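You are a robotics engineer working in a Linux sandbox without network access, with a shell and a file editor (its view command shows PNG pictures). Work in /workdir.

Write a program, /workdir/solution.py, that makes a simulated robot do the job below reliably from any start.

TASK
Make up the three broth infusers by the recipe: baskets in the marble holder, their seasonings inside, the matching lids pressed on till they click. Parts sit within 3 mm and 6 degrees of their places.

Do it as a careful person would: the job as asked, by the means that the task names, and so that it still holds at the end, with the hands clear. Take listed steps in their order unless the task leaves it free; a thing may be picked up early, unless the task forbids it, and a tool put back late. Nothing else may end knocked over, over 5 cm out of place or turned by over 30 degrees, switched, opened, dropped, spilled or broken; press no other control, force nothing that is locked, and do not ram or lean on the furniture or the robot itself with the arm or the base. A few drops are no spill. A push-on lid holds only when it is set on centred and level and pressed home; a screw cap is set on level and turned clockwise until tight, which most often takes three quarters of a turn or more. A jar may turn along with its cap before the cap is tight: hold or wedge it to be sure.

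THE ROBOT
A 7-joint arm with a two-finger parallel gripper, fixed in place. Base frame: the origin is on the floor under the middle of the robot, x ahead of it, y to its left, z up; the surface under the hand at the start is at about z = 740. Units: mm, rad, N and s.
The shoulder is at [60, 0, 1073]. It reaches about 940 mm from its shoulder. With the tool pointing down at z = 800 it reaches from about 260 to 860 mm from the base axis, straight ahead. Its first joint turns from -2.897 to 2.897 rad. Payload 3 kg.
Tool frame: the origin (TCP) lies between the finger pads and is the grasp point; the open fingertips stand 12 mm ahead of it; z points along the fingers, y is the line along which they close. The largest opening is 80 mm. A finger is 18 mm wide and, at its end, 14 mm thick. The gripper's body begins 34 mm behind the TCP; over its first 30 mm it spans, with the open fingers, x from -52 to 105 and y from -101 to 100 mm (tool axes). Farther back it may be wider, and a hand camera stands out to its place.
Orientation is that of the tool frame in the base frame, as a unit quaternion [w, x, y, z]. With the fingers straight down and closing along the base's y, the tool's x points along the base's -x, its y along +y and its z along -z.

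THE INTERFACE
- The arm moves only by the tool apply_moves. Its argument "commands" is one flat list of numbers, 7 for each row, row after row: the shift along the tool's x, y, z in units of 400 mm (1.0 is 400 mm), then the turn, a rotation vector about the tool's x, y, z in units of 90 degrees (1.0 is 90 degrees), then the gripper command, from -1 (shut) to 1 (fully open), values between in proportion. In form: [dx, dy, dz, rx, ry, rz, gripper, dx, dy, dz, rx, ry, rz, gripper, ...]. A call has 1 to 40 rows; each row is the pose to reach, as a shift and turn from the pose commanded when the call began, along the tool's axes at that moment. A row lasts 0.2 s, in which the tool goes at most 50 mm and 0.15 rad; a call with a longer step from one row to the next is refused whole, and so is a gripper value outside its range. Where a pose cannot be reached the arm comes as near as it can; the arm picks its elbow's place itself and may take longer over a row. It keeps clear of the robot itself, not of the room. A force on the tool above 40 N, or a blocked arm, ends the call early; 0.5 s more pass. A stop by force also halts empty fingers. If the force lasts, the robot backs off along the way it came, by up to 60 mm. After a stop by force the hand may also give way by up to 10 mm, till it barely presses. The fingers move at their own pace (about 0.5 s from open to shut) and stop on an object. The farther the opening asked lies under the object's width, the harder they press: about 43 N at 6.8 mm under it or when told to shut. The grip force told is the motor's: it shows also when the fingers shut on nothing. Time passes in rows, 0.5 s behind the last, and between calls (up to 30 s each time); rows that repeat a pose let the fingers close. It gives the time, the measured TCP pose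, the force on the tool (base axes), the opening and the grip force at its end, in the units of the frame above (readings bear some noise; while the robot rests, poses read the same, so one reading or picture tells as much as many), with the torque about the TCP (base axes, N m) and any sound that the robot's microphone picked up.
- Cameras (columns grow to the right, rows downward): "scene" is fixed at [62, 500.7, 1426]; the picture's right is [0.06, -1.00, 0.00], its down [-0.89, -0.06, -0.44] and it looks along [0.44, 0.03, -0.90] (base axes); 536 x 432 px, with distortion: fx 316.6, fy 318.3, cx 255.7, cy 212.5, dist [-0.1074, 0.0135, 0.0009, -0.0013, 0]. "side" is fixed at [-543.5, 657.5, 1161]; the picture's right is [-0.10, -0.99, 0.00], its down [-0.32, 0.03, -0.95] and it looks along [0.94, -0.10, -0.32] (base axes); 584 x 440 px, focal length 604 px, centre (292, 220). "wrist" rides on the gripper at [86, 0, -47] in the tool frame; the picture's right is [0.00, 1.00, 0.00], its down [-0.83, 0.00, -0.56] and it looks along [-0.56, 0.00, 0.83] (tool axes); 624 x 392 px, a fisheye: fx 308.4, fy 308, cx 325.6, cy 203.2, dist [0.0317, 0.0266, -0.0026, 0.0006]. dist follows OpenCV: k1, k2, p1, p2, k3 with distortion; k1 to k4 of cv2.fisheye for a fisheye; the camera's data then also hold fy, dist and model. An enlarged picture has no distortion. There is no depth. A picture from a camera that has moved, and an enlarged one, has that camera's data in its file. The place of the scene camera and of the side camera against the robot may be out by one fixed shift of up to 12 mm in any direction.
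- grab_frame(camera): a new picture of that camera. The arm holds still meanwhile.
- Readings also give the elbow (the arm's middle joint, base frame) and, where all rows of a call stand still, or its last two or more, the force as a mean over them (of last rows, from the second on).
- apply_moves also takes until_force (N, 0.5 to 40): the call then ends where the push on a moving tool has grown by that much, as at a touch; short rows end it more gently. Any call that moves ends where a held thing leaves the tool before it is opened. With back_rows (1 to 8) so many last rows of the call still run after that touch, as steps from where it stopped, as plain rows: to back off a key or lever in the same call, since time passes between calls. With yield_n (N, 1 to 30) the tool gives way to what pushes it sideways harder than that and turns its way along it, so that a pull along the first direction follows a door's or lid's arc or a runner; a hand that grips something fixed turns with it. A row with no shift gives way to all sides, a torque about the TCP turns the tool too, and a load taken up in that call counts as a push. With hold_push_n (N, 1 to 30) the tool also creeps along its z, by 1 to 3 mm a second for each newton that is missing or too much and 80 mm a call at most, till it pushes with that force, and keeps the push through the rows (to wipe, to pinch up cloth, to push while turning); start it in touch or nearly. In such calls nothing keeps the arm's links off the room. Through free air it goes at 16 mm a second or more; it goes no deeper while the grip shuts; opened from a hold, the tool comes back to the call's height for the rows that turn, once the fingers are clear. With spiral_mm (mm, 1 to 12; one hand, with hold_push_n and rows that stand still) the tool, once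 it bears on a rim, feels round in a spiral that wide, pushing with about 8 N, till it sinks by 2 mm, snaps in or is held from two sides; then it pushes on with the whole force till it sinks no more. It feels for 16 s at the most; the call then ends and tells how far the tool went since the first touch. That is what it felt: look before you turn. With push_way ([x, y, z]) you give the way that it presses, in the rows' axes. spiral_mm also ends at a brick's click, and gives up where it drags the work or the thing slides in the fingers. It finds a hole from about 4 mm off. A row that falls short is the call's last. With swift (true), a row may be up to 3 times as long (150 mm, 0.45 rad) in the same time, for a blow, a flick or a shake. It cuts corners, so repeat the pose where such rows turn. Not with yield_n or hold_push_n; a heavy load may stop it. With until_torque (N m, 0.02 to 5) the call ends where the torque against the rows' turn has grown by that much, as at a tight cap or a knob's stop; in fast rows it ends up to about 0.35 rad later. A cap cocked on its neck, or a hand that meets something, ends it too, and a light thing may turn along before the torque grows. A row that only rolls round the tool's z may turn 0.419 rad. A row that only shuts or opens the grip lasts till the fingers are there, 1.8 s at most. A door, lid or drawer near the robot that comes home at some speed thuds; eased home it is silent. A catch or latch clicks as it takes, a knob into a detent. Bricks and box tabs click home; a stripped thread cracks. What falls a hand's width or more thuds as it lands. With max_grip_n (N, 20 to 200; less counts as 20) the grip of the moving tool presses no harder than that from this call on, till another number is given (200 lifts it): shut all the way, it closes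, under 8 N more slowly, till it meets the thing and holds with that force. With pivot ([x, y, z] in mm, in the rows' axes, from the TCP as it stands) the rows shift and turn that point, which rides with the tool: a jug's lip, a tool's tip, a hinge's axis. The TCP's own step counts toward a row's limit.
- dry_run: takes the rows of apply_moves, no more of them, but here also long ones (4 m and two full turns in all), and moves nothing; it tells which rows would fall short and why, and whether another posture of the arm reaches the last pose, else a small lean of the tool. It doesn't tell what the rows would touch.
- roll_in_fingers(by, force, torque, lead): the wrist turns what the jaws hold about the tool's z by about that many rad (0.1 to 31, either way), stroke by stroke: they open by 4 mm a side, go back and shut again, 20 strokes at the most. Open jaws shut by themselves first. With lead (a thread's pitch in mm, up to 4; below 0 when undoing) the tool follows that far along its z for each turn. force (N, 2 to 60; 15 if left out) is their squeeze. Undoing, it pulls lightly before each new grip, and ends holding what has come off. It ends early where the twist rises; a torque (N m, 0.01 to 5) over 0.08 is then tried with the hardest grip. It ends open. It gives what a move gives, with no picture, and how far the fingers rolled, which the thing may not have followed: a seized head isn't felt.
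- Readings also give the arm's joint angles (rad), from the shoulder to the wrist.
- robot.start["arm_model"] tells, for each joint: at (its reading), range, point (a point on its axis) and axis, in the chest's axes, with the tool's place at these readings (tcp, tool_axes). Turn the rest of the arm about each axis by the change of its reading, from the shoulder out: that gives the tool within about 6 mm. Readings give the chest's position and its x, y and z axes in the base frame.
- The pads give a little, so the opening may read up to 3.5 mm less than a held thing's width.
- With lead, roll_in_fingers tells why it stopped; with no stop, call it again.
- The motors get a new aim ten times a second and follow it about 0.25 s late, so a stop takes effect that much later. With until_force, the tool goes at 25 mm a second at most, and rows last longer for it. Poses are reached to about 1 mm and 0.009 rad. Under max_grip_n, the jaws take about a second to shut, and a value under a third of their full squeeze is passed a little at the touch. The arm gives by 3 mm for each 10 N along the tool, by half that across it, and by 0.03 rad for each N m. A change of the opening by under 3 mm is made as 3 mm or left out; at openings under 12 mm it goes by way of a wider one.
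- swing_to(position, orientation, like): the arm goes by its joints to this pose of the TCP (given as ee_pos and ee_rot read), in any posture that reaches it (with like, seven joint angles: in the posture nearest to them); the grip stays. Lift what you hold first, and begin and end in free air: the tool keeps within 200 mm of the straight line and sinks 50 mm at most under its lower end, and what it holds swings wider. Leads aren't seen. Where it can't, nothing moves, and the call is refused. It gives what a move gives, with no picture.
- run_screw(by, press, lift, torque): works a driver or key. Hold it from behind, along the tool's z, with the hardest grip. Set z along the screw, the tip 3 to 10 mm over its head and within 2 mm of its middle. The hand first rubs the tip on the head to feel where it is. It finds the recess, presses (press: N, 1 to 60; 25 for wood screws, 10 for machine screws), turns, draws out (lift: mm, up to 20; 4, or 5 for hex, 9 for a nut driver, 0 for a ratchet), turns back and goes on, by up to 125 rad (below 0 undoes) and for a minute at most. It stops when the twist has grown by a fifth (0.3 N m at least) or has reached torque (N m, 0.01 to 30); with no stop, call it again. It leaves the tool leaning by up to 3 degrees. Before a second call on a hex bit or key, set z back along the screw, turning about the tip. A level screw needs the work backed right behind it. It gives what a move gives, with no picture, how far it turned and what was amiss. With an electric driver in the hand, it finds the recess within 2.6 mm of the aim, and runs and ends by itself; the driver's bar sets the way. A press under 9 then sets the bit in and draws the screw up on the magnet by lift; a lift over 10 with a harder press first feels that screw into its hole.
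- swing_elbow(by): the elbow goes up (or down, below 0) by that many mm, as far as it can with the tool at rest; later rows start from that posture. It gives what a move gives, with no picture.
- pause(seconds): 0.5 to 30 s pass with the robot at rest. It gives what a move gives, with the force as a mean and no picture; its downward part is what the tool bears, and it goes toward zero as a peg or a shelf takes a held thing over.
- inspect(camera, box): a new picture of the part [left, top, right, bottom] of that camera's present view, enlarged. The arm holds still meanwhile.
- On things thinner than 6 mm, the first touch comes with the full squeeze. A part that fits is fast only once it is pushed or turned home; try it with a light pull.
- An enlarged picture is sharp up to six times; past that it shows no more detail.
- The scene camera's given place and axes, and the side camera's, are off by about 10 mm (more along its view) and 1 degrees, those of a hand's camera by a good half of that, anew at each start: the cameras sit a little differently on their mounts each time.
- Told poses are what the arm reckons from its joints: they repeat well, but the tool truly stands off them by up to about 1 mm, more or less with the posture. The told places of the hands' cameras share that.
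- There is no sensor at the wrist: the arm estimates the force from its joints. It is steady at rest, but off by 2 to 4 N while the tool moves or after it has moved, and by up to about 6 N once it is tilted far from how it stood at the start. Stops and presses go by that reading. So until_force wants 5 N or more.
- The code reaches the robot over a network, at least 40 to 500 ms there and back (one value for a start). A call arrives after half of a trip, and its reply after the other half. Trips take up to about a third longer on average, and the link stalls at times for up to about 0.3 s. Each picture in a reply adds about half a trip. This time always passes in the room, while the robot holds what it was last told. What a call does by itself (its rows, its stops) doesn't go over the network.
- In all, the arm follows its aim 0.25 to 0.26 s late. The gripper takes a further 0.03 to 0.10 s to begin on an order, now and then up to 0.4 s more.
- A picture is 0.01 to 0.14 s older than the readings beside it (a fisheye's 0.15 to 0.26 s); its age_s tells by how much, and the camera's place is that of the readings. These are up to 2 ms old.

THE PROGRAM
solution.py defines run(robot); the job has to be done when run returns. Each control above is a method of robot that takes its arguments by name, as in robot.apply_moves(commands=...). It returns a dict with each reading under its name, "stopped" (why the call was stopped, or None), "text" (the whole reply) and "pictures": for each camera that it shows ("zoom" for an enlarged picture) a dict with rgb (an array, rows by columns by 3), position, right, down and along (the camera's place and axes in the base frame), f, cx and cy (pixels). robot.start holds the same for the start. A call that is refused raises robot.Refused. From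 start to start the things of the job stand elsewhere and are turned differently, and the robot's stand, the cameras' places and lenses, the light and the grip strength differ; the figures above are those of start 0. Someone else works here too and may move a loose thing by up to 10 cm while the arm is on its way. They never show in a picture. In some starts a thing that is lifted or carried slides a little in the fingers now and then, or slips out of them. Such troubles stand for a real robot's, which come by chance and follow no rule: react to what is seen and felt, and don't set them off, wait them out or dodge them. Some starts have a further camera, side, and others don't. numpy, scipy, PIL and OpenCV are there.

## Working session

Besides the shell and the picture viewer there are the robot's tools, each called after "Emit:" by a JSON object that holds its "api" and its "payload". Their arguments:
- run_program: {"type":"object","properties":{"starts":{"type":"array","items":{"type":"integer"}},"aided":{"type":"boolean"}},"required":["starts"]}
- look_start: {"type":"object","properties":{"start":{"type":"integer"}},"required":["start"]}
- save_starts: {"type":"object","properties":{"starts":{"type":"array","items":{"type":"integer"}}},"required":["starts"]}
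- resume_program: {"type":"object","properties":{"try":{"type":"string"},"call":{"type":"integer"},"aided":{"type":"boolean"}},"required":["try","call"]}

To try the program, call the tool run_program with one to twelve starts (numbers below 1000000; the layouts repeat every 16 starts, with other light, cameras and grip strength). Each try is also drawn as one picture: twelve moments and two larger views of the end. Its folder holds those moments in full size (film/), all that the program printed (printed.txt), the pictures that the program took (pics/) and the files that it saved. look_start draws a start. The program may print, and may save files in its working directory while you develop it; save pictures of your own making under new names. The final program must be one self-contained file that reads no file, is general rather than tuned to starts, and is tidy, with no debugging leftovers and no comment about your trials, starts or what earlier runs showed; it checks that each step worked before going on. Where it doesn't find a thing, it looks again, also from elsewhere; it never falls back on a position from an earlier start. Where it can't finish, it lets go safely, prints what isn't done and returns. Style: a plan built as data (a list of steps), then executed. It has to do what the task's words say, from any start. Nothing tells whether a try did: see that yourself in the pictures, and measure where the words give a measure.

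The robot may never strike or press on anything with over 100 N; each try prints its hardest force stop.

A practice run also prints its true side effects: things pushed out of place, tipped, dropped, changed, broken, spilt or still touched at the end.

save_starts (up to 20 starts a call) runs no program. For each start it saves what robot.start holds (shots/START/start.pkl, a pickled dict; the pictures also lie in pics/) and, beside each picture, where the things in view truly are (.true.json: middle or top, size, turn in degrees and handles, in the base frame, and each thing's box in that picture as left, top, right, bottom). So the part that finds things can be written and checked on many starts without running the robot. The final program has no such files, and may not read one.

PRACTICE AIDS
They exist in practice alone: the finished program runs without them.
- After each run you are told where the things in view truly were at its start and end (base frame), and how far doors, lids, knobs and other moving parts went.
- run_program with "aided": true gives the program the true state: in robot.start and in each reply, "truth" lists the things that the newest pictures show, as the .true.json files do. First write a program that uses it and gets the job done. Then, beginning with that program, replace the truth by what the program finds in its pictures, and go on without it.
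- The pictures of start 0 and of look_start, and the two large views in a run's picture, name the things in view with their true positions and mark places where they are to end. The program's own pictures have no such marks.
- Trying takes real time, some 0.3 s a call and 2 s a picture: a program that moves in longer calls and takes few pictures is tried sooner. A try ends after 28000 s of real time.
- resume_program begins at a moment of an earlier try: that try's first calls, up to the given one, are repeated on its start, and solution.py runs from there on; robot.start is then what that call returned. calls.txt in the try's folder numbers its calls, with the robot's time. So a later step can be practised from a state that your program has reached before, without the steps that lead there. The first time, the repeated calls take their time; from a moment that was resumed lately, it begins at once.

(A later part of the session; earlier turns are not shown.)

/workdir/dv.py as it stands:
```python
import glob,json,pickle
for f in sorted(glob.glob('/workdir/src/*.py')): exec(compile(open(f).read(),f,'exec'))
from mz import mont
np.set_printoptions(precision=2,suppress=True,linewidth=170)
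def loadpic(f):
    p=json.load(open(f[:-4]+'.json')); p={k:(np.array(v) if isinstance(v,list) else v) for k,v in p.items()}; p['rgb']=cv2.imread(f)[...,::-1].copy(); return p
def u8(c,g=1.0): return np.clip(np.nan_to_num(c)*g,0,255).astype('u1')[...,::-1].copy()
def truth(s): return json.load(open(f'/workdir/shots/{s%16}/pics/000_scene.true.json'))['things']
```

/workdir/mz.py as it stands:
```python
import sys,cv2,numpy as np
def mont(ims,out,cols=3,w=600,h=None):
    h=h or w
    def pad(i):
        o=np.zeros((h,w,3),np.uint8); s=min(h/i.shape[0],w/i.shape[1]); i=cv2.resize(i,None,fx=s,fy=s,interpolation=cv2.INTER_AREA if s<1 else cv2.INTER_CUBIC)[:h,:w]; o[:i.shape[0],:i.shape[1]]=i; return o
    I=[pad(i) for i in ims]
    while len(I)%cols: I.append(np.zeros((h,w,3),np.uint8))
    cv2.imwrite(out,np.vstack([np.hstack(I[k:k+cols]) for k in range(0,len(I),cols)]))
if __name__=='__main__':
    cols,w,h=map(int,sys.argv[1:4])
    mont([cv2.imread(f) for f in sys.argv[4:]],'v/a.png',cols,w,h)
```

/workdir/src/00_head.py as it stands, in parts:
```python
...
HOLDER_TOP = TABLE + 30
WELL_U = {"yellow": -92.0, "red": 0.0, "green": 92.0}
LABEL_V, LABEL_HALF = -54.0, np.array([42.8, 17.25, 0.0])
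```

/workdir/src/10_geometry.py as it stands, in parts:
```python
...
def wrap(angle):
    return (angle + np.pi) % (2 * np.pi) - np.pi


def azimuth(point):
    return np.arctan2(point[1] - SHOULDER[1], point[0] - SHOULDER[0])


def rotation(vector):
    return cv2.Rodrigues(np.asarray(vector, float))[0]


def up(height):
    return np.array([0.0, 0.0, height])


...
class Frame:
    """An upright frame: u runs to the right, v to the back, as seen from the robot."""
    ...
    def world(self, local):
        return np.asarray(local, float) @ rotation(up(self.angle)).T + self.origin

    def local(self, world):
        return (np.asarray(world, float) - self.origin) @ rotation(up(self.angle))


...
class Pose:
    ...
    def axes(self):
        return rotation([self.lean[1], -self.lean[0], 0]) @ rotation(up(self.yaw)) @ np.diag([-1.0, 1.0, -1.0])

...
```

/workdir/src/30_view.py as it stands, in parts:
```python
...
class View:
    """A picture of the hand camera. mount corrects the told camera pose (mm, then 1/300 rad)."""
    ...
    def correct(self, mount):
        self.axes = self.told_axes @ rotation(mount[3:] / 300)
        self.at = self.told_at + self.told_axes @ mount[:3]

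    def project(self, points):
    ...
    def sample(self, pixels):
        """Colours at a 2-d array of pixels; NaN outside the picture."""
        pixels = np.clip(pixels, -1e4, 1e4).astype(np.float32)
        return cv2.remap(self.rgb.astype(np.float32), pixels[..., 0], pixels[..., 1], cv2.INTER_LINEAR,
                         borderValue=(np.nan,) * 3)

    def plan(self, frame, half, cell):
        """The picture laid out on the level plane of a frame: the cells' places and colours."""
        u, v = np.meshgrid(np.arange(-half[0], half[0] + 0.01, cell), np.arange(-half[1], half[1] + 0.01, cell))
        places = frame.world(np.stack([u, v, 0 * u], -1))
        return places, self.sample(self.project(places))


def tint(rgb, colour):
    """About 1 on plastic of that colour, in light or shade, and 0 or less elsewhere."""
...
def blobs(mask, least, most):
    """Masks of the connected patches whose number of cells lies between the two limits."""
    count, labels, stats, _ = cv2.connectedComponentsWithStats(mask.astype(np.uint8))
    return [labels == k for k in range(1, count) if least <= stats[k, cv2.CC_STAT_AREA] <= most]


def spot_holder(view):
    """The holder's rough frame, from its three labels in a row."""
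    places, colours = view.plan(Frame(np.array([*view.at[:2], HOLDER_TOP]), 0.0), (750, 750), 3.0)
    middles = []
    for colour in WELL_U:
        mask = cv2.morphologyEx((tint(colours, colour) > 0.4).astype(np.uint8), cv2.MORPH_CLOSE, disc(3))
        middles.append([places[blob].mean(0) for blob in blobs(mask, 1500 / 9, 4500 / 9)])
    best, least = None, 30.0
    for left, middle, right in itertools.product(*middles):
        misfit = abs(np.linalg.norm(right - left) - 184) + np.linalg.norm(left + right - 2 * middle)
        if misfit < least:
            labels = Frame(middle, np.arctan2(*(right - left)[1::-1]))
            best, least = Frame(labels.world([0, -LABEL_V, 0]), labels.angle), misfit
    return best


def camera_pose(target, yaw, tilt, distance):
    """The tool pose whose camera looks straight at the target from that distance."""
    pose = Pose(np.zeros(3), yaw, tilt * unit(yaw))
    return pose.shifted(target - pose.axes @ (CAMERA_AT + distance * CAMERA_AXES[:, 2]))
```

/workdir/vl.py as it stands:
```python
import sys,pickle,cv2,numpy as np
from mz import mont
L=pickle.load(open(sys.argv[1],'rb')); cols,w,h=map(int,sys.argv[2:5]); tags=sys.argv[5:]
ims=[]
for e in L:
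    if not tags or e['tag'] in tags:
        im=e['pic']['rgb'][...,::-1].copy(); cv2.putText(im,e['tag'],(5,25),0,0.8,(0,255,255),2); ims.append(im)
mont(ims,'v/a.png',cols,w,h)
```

View /workdir/v/a.png

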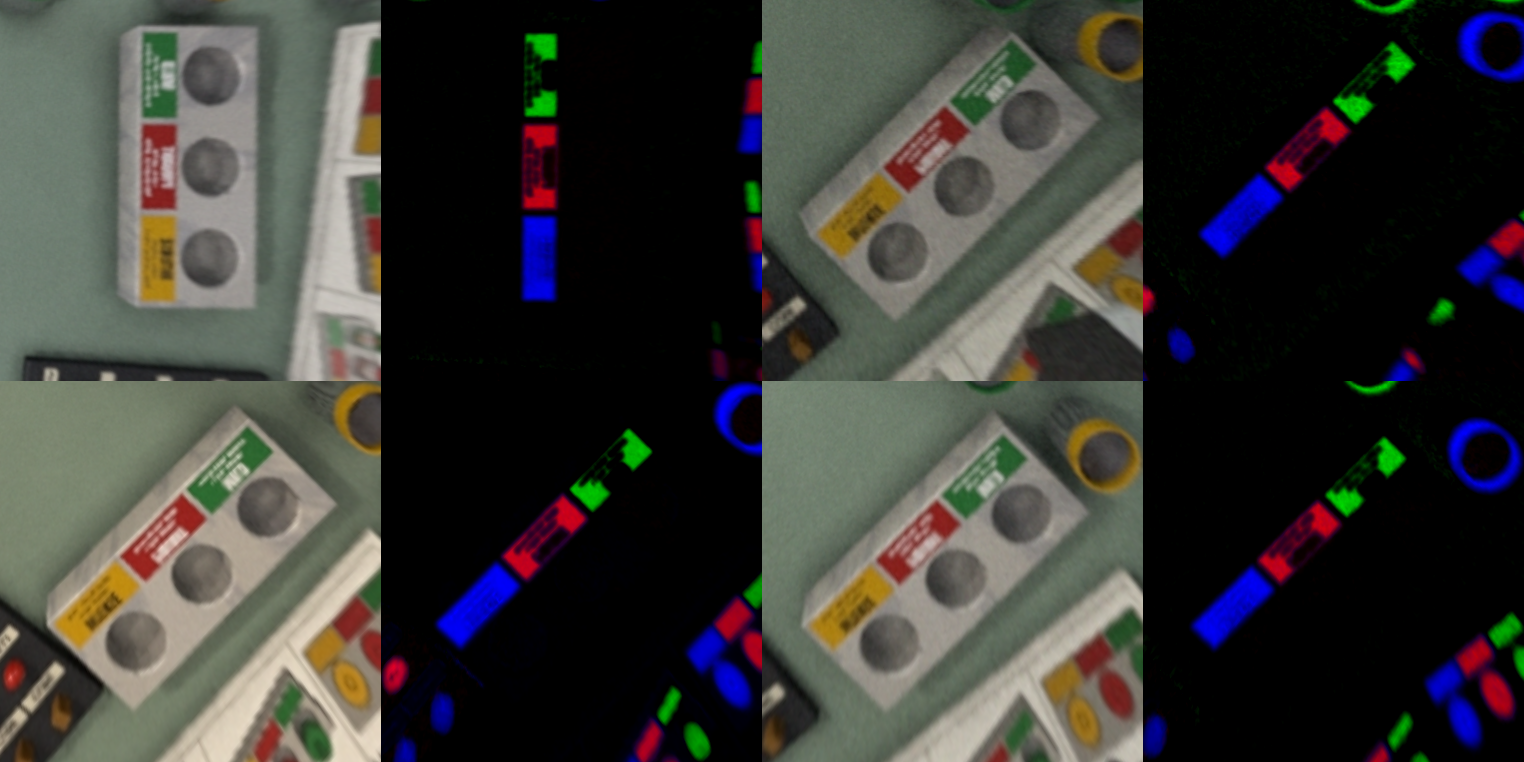

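```bash
cd /workdir; python3 - <<'E'
import re
s=open('src/30_view.py').read()
a=s.index('def spot_holder'); b=s.index('def camera_pose')
s=s[:a]+'''def spot_holder(view):
    """The holder's rough frame: from a yellow patch, the way along which the labels' plain ends line up."""
    places, colours = view.plan(Frame(np.array([*view.at[:2], HOLDER_TOP]), 0.0), (750, 750), 3.0)
    ends = np.array([[[u + 92 + side * along, v, 0] for along in (28, 33, 38) for v in (-2, 5, 12)]
                     for u in WELL_U.values() for side in (-1, 1)])
    best, most = None, 0.45
    for blob in blobs(tint(colours, "yellow") > 0.4, 1800 / 9, 4200 / 9):
        tries = [(Frame(places[blob].mean(0), angle), scale)
                 for angle in np.radians(np.arange(0, 360)) for scale in (0.95, 0.975, 1.0, 1.025, 1.05)]
        seen = view.sample(view.project(np.array([frame.world(ends * scale).reshape(-1, 3) for frame, scale in tries])))
        seen = seen.reshape(len(tries), 3, 2, -1, 3)
        shares = np.stack([np.clip(tint(seen[:, k], colour), 0, 0.8).mean(-1) for k, colour in enumerate(WELL_U)], 1)
        scores = np.nan_to_num(shares.min((1, 2)) + shares.mean((1, 2))) / 2
        if scores.max() > most:
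            frame, scale = tries[scores.argmax()]
            best, most = Frame(frame.world([92 * scale, -LABEL_V, 0]), frame.angle), scores.max()
    return best


'''+s[b:]
open('src/30_view.py','w').write(s)
E
cat > t1.py <<'E'
from dv import *
import time
t=time.time()
for s in range(16):
    fs=[f'shots/{s}/pics/000_wrist.png']+sorted(glob.glob(f'runs/006_start{s}/pics/*wrist.png'))[1:4]
    print(s,end=' ')
    for f in fs:
        H=spot_holder(View(loadpic(f),np.zeros(6))); print(H and '(%d %d %.2f)'%(*H.origin[:2],H.angle),end=' ')
    print()
print(time.time()-t)
L=pickle.load(open('runs/006_start3/log.pkl','rb'))
for e in L:
    if e['tag'][-1] not in 'fz' or e['tag']=='pf': print(e['tag'],e['reply']['joint angles'],round(e['aim'][1],2),round(azimuth(e['aim'][0]),2),np.array(e['reply']['ee_pos'])-e['aim'][0])
E
python3 t1.py; cat runs/006*/unreach.txt; python3 vl.py runs/006_start9/log.pkl 3 520 400 s1 pr pf prz bd bdz
```

```text
0 (431 587 5.50) 
1 (719 107 4.71) (722 105 4.71) (717 107 4.71) (726 106 4.71) 
2 (712 113 4.69) (710 100 4.69) (713 114 4.69) (713 115 4.69) 
3 (451 588 5.50) (436 591 5.45) (439 596 5.48) (440 586 5.48) 
4 (427 585 5.46) (442 586 5.50) (435 584 5.50) (435 585 5.50) 
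5 (431 591 5.50) (442 587 5.50) (431 587 5.48) None 
6 (431 589 5.48) (437 590 5.50) (442 588 5.48) (430 588 5.50) 
7 (436 593 5.48) (440 593 5.48) None (447 590 5.48) 
8 (437 595 5.48) (433 584 5.48) (430 589 5.48) None 
9 (454 597 5.48) (445 590 5.46) (436 606 5.46) (438 602 5.46) 
10 (443 593 5.50) (439 598 5.50) (439 598 5.50) (441 586 5.48) 
11 (434 586 5.50) (433 590 5.50) (436 585 5.48) (426 590 5.50) 
12 None (432 599 5.50) None (434 599 5.50) 
13 (435 599 5.50) 
14 (722 96 4.69) 
15 (710 109 4.69) 
60.97445893287659
s0 [1.094, -0.45, 0.621, 2.419, 0.286, 1.115, -0.236] 1.77 1.77 [ 0.28 -0.4   0.6 ]
s1 [0.667, -0.384, 0.311, 2.431, 0.129, 1.08, -0.108] 1.0 1.0 [ 0.05 -0.5   0.2 ]
c0 [0.822, 0.506, 0.37, 1.662, -0.206, 1.007, 1.791] -0.53 1.14 [-0.05  0.51 -0.31]
c1 [0.503, 0.283, 0.571, 2.023, -0.201, 0.887, 0.417] 0.77 1.05 [-0.05  0.04  0.39]
c2 [0.658, 0.78, 0.499, 1.248, -0.236, 1.529, 0.37] 0.77 1.01 [ 0.22 -0.34  0.25]
c3 [0.241, 0.473, 0.742, 1.829, -0.38, 0.99, -0.925] 2.07 0.9 [-0.22 -0.08  0.09]
c4 [0.417, 0.555, 0.752, 1.7, -0.77, 1.056, -1.492] 2.97 0.99 [ 0.02 -0.36  0.06]
c5 [0.178, 0.45, 0.908, 2.005, -0.97, 0.606, -2.058] 3.77 1.02 [-0.31  0.27  0.16]
pr [-0.92, 0.166, 1.482, 2.34, -0.384, 0.403, -2.866] 3.72 0.58 [ 0.16 -0.19  0.53]
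pf [-0.168, 0.48, 0.766, 2.021, -0.958, 0.274, -2.452] 3.76 0.62 [ 0.12 -0.43 -0.41]
bd [0.511, 0.681, 0.932, 1.827, -1.061, 0.487, -2.464] 4.5 1.36 [0.01 0.46 0.36]
bn [0.857, 0.452, 0.576, 1.754, -0.284, 1.018, 0.176] 1.36 1.36 [ 0.69 -0.08  0.58]cat: 'runs/006*/unreach.txt': No such file or directory
```

View /workdir/v/a.png

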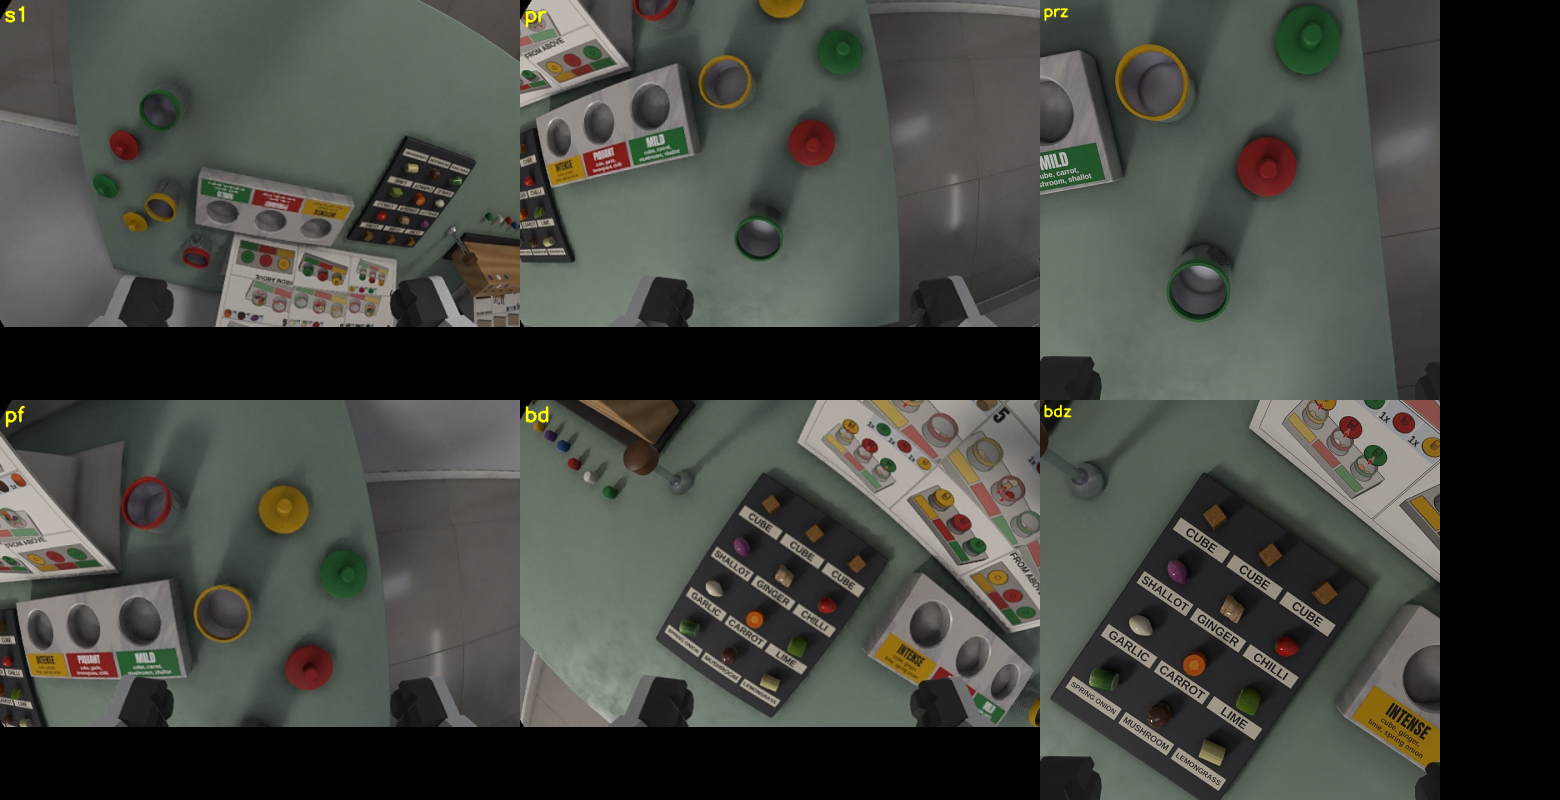

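```bash
cd /workdir; cat > src/40_fit.py <<'E'
# ---------------------------------------------------------------- fitting outlines

@dataclass
class Outline:
    """Points on the edge of a coloured patch, with the directions out of the patch and along its edge."""
    points: np.ndarray
    outward: np.ndarray
    along: np.ndarray
    colour: str


def trace(view, outline, reach):
    """Where the outline lies in the picture: edge pixels, their normals and which of them were seen."""
    pixels = view.project(outline.points)
    normals = (view.project(outline.points + 0.1 * outline.along) - pixels)[:, ::-1] * [1, -1]
    side = np.sign(((view.project(outline.points + 0.1 * outline.outward) - pixels) * normals).sum(1))
    normals *= (side / (np.linalg.norm(normals, axis=1) + 1e-9))[:, None]
    steps = np.arange(-reach - 2, reach + 2.01, 0.5)
    profile = tint(view.sample(pixels[:, None] + normals[:, None] * steps[:, None]), outline.colour)
    fall = np.nan_to_num(-gaussian_filter1d(np.clip(profile, 0, 1.2), 2.0, axis=1, order=1, mode="nearest"))
    peak = np.clip(fall.argmax(1), 1, len(steps) - 2)
    before, at, after = (fall[np.arange(len(peak)), peak + k] for k in (-1, 0, 1))
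    offset = steps[peak] + 0.25 * np.clip((before - after) / (before - 2 * at + after - 1e-9), -2, 2)
    return pixels + normals * offset[:, None], normals, at > 0.04


def fit(model, guess, reaches, prior=None):
    """Fits model(values) -> [(view, outline)] to the pictures, searching ever nearer (in pixels).
    Returns the values and the share of outline points that lie on an edge."""
    values = np.array(guess, float)
    for reach in reaches:
        traces = [trace(view, outline, reach) for view, outline in model(values)]

        def misses(trial):
            return np.concatenate([((view.project(outline.points) - pixels) * normals).sum(1)[seen]
                                   for (view, outline), (pixels, normals, seen) in zip(model(trial), traces)])

        if sum(seen.sum() for _, _, seen in traces) < 12:
            return values, 0.0
        cost = misses if prior is None else lambda trial: np.r_[misses(trial), prior(trial)]
        step = least_squares(lambda change: cost(values + change), np.zeros(len(values)),
                             loss="cauchy", f_scale=max(1.0, reach / 4), max_nfev=25)
        values = values + step.x
    return values, (np.abs(misses(values)) < 2.0).sum() / sum(len(seen) for _, _, seen in traces)


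def label_outlines(holder):
    outward = np.repeat([[1.0, 0, 0], [-1, 0, 0], [0, 1, 0], [0, -1, 0]], 14, axis=0)
    along = np.cross(up(1), outward)
    edge = (outward + np.tile(np.linspace(-0.9, 0.9, 14), 4)[:, None] * along) * LABEL_HALF
    turn = rotation(up(holder.angle)).T
    return [Outline(holder.world(edge + [u, LABEL_V, 0.3]), outward @ turn, along @ turn, colour)
            for colour, u in WELL_U.items()]


def fit_holder(view, rough, reaches, play=0.01):
    """The holder's frame in one picture; play is how far its height may be off."""
    def model(values):
        return [(view, outline) for outline in label_outlines(Frame(values[:3], values[3] / 100))]

    guess = [*rough.origin, rough.angle * 100]
    values, share = fit(model, guess, reaches, lambda trial: (trial[2] - guess[2]) / play / 10)
    return Frame(values[:3], values[3] / 100), share


def calibrate(views, frames):
    """The camera's mount and the holder's frame that explain all pictures of the holder at once."""
    edges = [np.vstack([outline.points for outline in label_outlines(frame)])[::7] for frame in frames]
    seen = [view.project(edge) for view, edge in zip(views, edges)]

    def misses(values):
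        edge = np.vstack([outline.points for outline in label_outlines(Frame(values[:3], values[3] / 100))])[::7]
        for view in views:
            view.correct(values[4:])
        return np.concatenate([(view.project(edge) - pixels).ravel() for view, pixels in zip(views, seen)])

    def cost(values):
        return np.r_[misses(values), 8 * (values[2] - HOLDER_TOP), values[4:] / 3]

    values = least_squares(cost, [*frames[0].origin, frames[0].angle * 100, *np.zeros(6)]).x
    return values[4:], Frame(values[:3], values[3] / 100), np.sqrt(np.mean(misses(values) ** 2))


E
cat > t2.py <<'E'
from dv import *
import time
def calib(L,verbose=True,tags=None):
    D={e['tag']:e for e in L}; mount=np.zeros(6)
    V=[View(D[t]['pic'],mount) for t in (tags or [f'c{i}' for i in range(6)]) if t in D]
    F=[]
    for v in V:
        H=spot_holder(v); H,sh=fit_holder(v,H,(10,5),play=10); H.angle=wrap(H.angle); F.append(H)
    for it in range(2):
        mount,H,rms=calibrate(V,F)
        R=[fit_holder(v,H,(5,3),play=10) for v in V]; F=[r[0] for r in R]
    if verbose: print(mount,H.origin,round(H.angle,4),'rms',round(rms,2),'shares',np.array([r[1] for r in R]),'\n   ',' '.join(str(H.local(f.origin).round(1)) for f in F))
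    return mount,H
if __name__=='__main__':
    out={}
    for s in (2,3,4,6,9,10):
        t=time.time(); L=pickle.load(open(f'runs/006_start{s}/log.pkl','rb')); m,H=calib(L); out[s]=(m,H.origin,H.angle)
    pickle.dump(out,open('cal6.pkl','wb'))
E
python3 t2.py
```

```text
[-6.16  6.7  11.25 -1.64 -0.83 -1.22] [726.71 109.87 770.1 ] -1.5782 rms 0.33 shares [0.94 1.   0.88 0.9  1.   0.96] 
    [0.2 0.  0.1] [-0.2 -0.4  0.4] [ 0.1 -0.1  0.4] [-0.1 -0.1 -0.1] [ 0.1  0.2 -0.3] [-0.1  0.   0. ]
[ 0.55 -5.05  1.31  0.71 -1.24  1.3 ] [436.65 589.92 769.99] -0.7969 rms 0.29 shares [1.   1.   0.91 1.   1.   1.  ] 
    [-0.2 -0.2  0.5] [-0.1 -0.2 -0. ] [0.1 0.1 0.1] [-0.   0.  -0.1] [-0.1 -0.1 -0.1] [ 0.1  0.2 -0.2]
[ 4.94  2.87  6.85 -0.46 -0.2  -0.87] [434.3  591.6  770.07] -0.7793 rms 0.12 shares [0.9  1.   0.88 1.   1.   1.  ] 
    [-0.  -0.1  0.2] [-0.1  0.   0. ] [-0.  -0.   0.1] [-0.1  0.1 -0.2] [0.  0.  0.1] [0.1 0.  0.1]
[ 3.38  1.07 11.59  1.02  2.12  2.76] [435.17 591.77 770.04] -0.7943 rms 0.4 shares [0.9  1.   0.82 1.   1.   1.  ] 
    [ 0.2  0.3 -0.2] [ 0.  -0.2 -0.1] [ 0.3 -0.   0.4] [-0.  -0.2  0.2] [-0.1  0.   0.1] [-0.3  0.1 -0.3]
[-4.09 -4.03 18.1   2.34 -1.32 -1.75] [436.19 590.74 770.04] -0.7943 rms 0.17 shares [0.99 0.95 0.8  0.9  1.   0.91] 
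    [-0.  0.  0.] [ 0.1 -0.  -0.1] [-0.  -0.1  0.3] [-0.1 -0.   0.2] [-0.1 -0.  -0.2] [ 0.1 -0.  -0.1]
[-2.67 -4.62 -1.74  1.39  0.77  1.07] [436.55 591.55 770.07] -0.788 rms 0.2 shares [1. 1. 1. 1. 1. 1.] 
    [ 0.   0.  -0.1] [-0.1  0.1  0.1] [ 0.1 -0.  -0.2] [-0. -0.  0.] [ 0.1 -0.1  0.2] [-0.2  0.1  0.1]
```

```bash
cd /workdir; cat > t3.py <<'E'
from dv import *
cal=pickle.load(open('cal6.pkl','rb'))
s=9; L={e['tag']:e for e in pickle.load(open(f'runs/006_start{s}/log.pkl','rb'))}; m,o,a=cal[s]; H=Frame(o,a)
ims=[]
for t in ('s1','c0f','c3f','c5f','pf','bd'):
    im=u8(L[t]['pic']['rgb'],1.2); cv2.putText(im,t,(5,20),0,.7,(0,255,255),2); ims.append(im)
mont(ims,'v/a.png',3,624,392)
E
python3 t3.py
```

```text
(no output)
```

View /workdir/v/a.png

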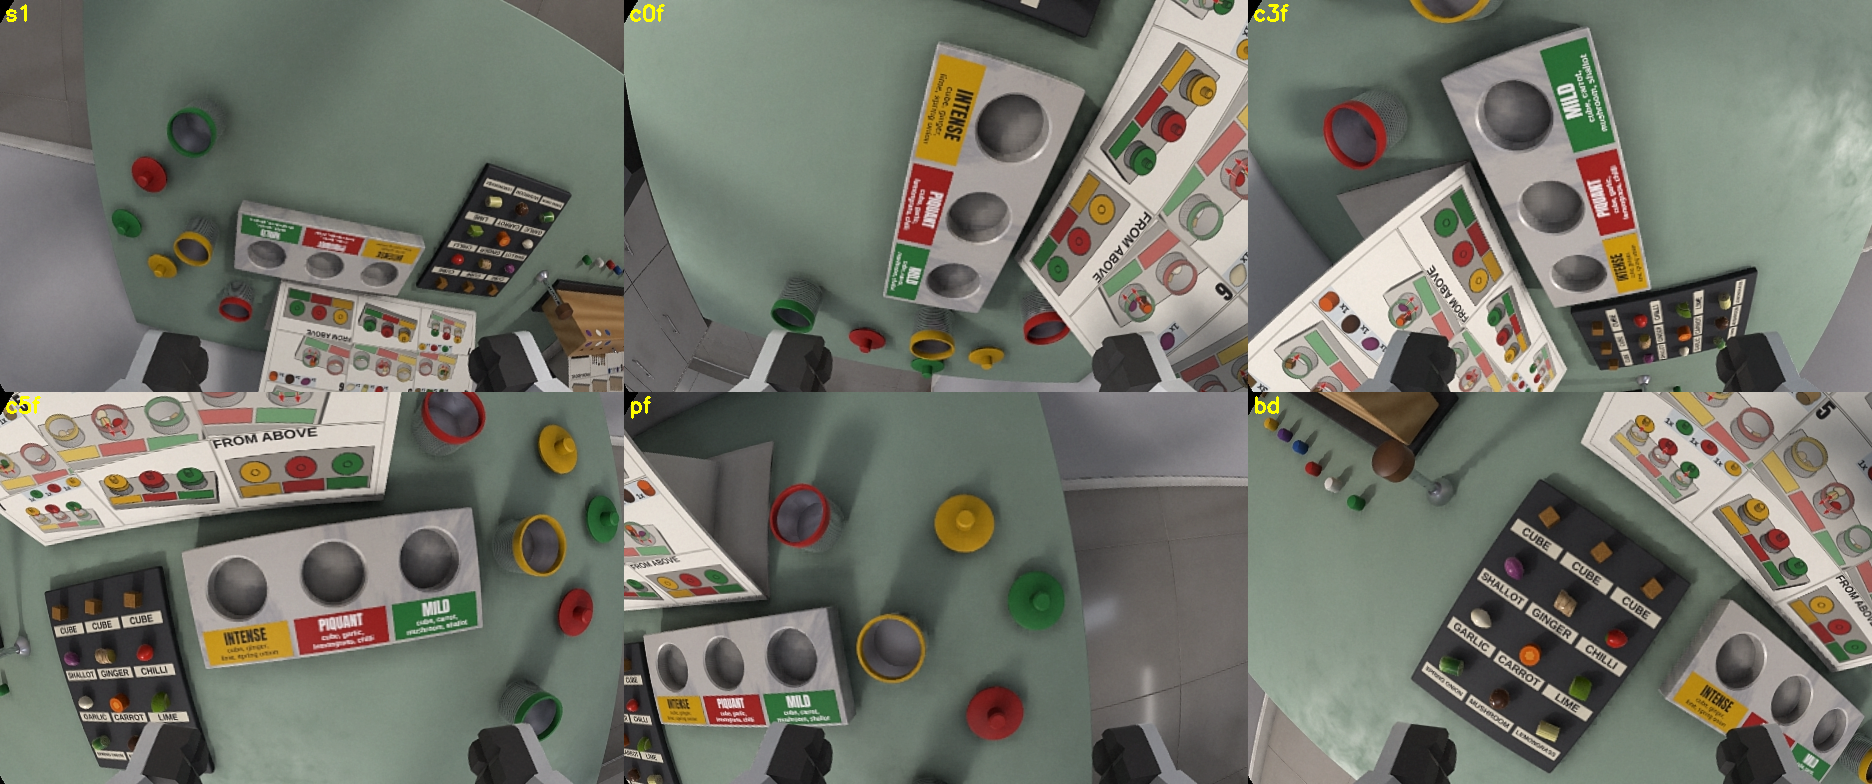

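```bash
cd /workdir; cat > t4.py <<'E'
from dv import *
cal=pickle.load(open('cal6.pkl','rb'))
def rays(v,uv):
    p=v.picture; uv=np.array(uv,float).reshape(-1,1,2)
    if p.get('model')=='fisheye': q=cv2.fisheye.undistortPoints(uv,np.array([[p['f'],0,p['cx']],[0,p['fy'],p['cy']],[0,0,1]]),np.array(p['dist']))[:,0]
    else: q=(uv[:,0]-[p['cx'],p['cy']])/p['f']
    d=np.c_[q,np.ones(len(q))]@v.axes.T; return d/np.linalg.norm(d,axis=1)[:,None]
def tri(V,uvs):
    A=np.zeros((3,3)); b=np.zeros(3)
    for v,uv in zip(V,uvs): d=rays(v,uv)[0]; M=np.eye(3)-np.outer(d,d); A+=M; b+=M@v.at
    X=np.linalg.solve(A,b); return X,max(np.linalg.norm(v.project(X)-uv) for v,uv in zip(V,uvs))
if __name__=='__main__':
  ims=[]
  for s in (9,3,6):
    L={e['tag']:e for e in pickle.load(open(f'runs/006_start{s}/log.pkl','rb'))}; m,o,a=cal[s]; H=Frame(o,a)
    V=[View(L[t]['pic'],m) for t in ('s1','c0f','c1f','c2f','c3f','c4f','c5f','bd','bn')]
    sift=cv2.SIFT_create(); F=[sift.detectAndCompute(cv2.cvtColor(v.rgb,cv2.COLOR_RGB2GRAY),None) for v in V]; P=[]
    for i in range(len(V)):
        for j in range(i):
            if np.linalg.norm(V[i].at-V[j].at)<60: continue
            for x,y in cv2.BFMatcher().knnMatch(F[i][1],F[j][1],k=2):
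                if x.distance<0.7*y.distance:
                    X,e=tri([V[i],V[j]],[F[i][0][x.queryIdx].pt,F[j][0][x.trainIdx].pt])
                    if e<0.6: P.append(H.local(X)+[0,0,30])
    P=np.array(P); Q=P[(P[:,1]>70)&(P[:,2]>10)&(P[:,2]<300)&(abs(P[:,0]+100)<200)]
    r=least_squares(lambda p:p[0]+p[1]*Q[:,0]+p[2]*Q[:,2]-Q[:,1],[100,0,.6],loss='cauchy'); p=r.x; ang=np.arctan(p[1]); lean=np.arctan(p[2]*np.cos(ang))
    print(s,len(Q),p,np.degrees([ang,lean]))
    C=Frame(H.world([0,p[0],-30]),H.angle+ang)
    u,w=np.meshgrid(np.arange(-400,200.),np.arange(340,-30,-1.)); X=C.world(np.stack([u,w*np.sin(lean),w*np.cos(lean)],-1))
    for v in (V[2],V[3]):
        im=u8(v.sample(v.project(X)))
        for k in range(0,600,50): cv2.line(im,(k,360),(k,370),(0,255,255))
        for k in range(340,0,-50): cv2.line(im,(0,k),(10,k),(0,255,255))
        ims.append(im)
    if s==9:
        v=V[7]; print('tamper foot',H.local(v.at+rays(v,[193,99])[0]*(740-v.at[2])/rays(v,[193,99])[0][2]), 'top',[ (H.local(x)+[0,0,30],e) for x,e in [tri([V[7],V[0]],[np.array([143,66]),np.array([561,313])])]])
  mont(ims,'v/a.png',3,600,370)
E
python3 t4.py
```

```text
9 649 [65.59 -0.08  0.57] [-4.43 29.81]
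tamper foot [-459.89  -30.55  -30.04] top [(array([-454.93,  -28.64,  102.29]), np.float64(5.249751925115944))]
3 532 [91.72 -0.18  0.59] [-10.19  30.15]
6 845 [73.93 -0.02  0.58] [-0.94 30.28]
```

View /workdir/v/a.png

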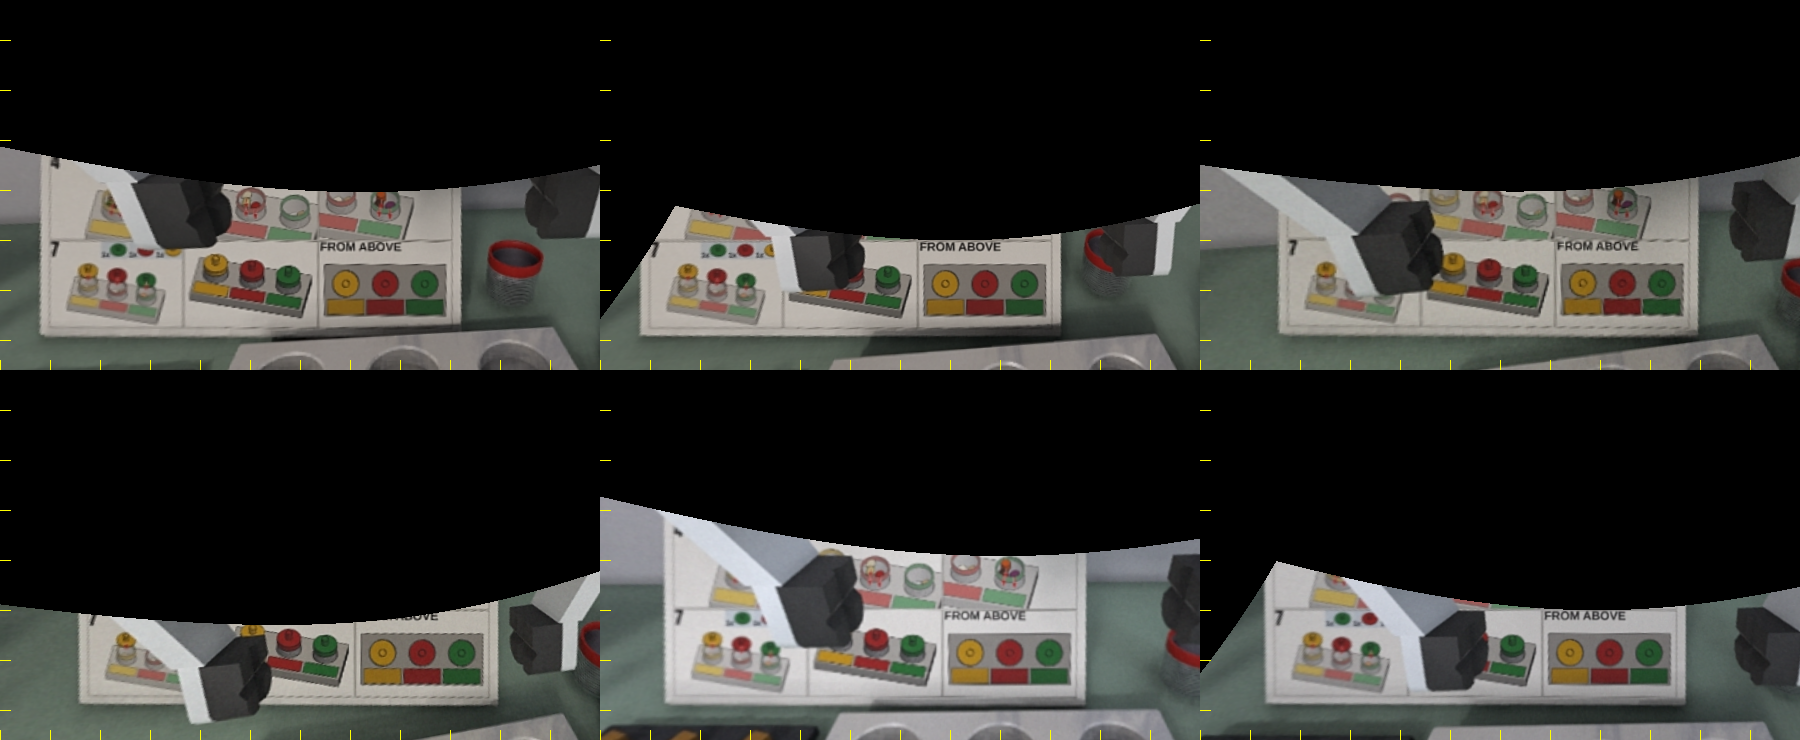

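```bash
cd /workdir
cat > t5.py <<'E'
from dv import *
cal=pickle.load(open('cal6.pkl','rb'))
ims=[]; rows={}
for s in (2,3,4,6,9,10):
    L={e['tag']:e for e in pickle.load(open(f'runs/006_start{s}/log.pkl','rb'))}; m,o,a=cal[s]; H=Frame(o,a)
    T=truth(s); c=[t for t in T if 'carrot' in t['name']][0]
    B=Frame(np.array([*c['centre'][:2],752.]),np.radians(c['yaw']))
    v=View(L['bdz']['pic'],m); P,C=v.plan(B,(110,140),0.5); ims.append(u8(C[::-1],1.3))
    hv=View(L['c1']['pic'],m); marble=np.nanmedian(hv.plan(Frame(H.world([0,45,0]),H.angle),(130,8),2)[1].reshape(-1,3),0)
    lab=v.plan(Frame(B.world([0,-27,0]),B.angle),(80,4),1)[1].reshape(-1,3); lab=np.nanpercentile(lab,75,axis=0)
    tab=np.nanmedian(v.plan(Frame(B.world([-115,0,-12]),B.angle),(8,80),2)[1].reshape(-1,3),0)
    brd=np.nanmedian(v.plan(Frame(B.world([30,0,0]),B.angle),(5,10),1)[1].reshape(-1,3),0)
    print(s,'marble',marble.round(),'label',lab.round(),'table',tab.round(),'board',brd.round(),H.local(B.origin).round(),round(np.degrees(wrap(B.angle-H.angle))))
    for t in T:
        if 'infuser' in t['name']: continue
        k=v.plan(Frame(np.array(t['centre'])+up(3),0),(5,5),0.5)[1].reshape(-1,3)
        rows.setdefault((t['name'],*np.round(B.local(t['centre'])[:2]/60).astype(int).tolist(),round(wrap(np.radians(t['yaw'])-B.angle)*57.3)),[]).append(np.nanmedian(k,0)/lab*100)
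for k,r in rows.items(): print(k,np.mean(r,0).round(),np.std(r,0).round())
mont(ims[:4],'v/a.png',4,441,561)
E
python3 t5.py
```

```text
2 marble [70. 84. 77.] label [157. 158. 147.] table [ 85. 102.  95.] board [38. 41. 43.] [-299.  -94.  -18.] -13
3 marble [74. 84. 74.] label [172. 166. 150.] table [ 96. 109.  97.] board [45. 45. 46.] [-279. -108.  -18.] -6
4 marble [71. 80. 74.] label [157. 151. 141.] table [85. 96. 89.] board [38. 38. 41.] [-286.  -78.  -18.] -11
6 marble [79. 87. 84.] label [188. 184. 174.] table [104. 119. 112.] board [49. 50. 55.] [-262. -103.  -18.] -1
9 marble [78. 77. 74.] label [159. 152. 138.] table [ 90. 100.  90.] board [40. 39. 41.] [-277. -115.  -18.] -1
10 marble [62. 73. 68.] label [161. 162. 151.] table [ 91. 107.  98.] board [42. 45. 47.] [-287. -123.  -18.] 3
('bouillon cube', -1, 2, -17) [55. 40. 21.] [1. 1. 1.]
('ginger chunk', 0, 1, -4) [71. 61. 49.] [3. 3. 2.]
('lime chunk', 1, 0, 9) [31. 42. 13.] [1. 1. 1.]
('spring onion chunk', -1, -1, 22) [23. 41. 22.] [2. 3. 2.]
('bouillon cube', 0, 2, -15) [55. 39. 21.] [1. 1. 1.]
('small peeled clove', -1, 0, -2) [90. 89. 87.] [8. 8. 7.]
('lemongrass chunk', 1, -1, 11) [76. 76. 54.] [5. 5. 5.]
('red cherry pepper', 1, 1, 24) [69. 16. 14.] [3. 1. 1.]
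('bouillon cube', 1, 2, -13) [56. 40. 21.] [1. 1. 1.]
('carrot chunk', 0, 0, 0) [96. 57. 21.] [1. 1. 1.]
('mushroom cap', 0, -1, 13) [31. 21. 18.] [1. 1. 1.]
('small shallot', -1, 1, -24) [53. 27. 51.] [3. 1. 3.]
```

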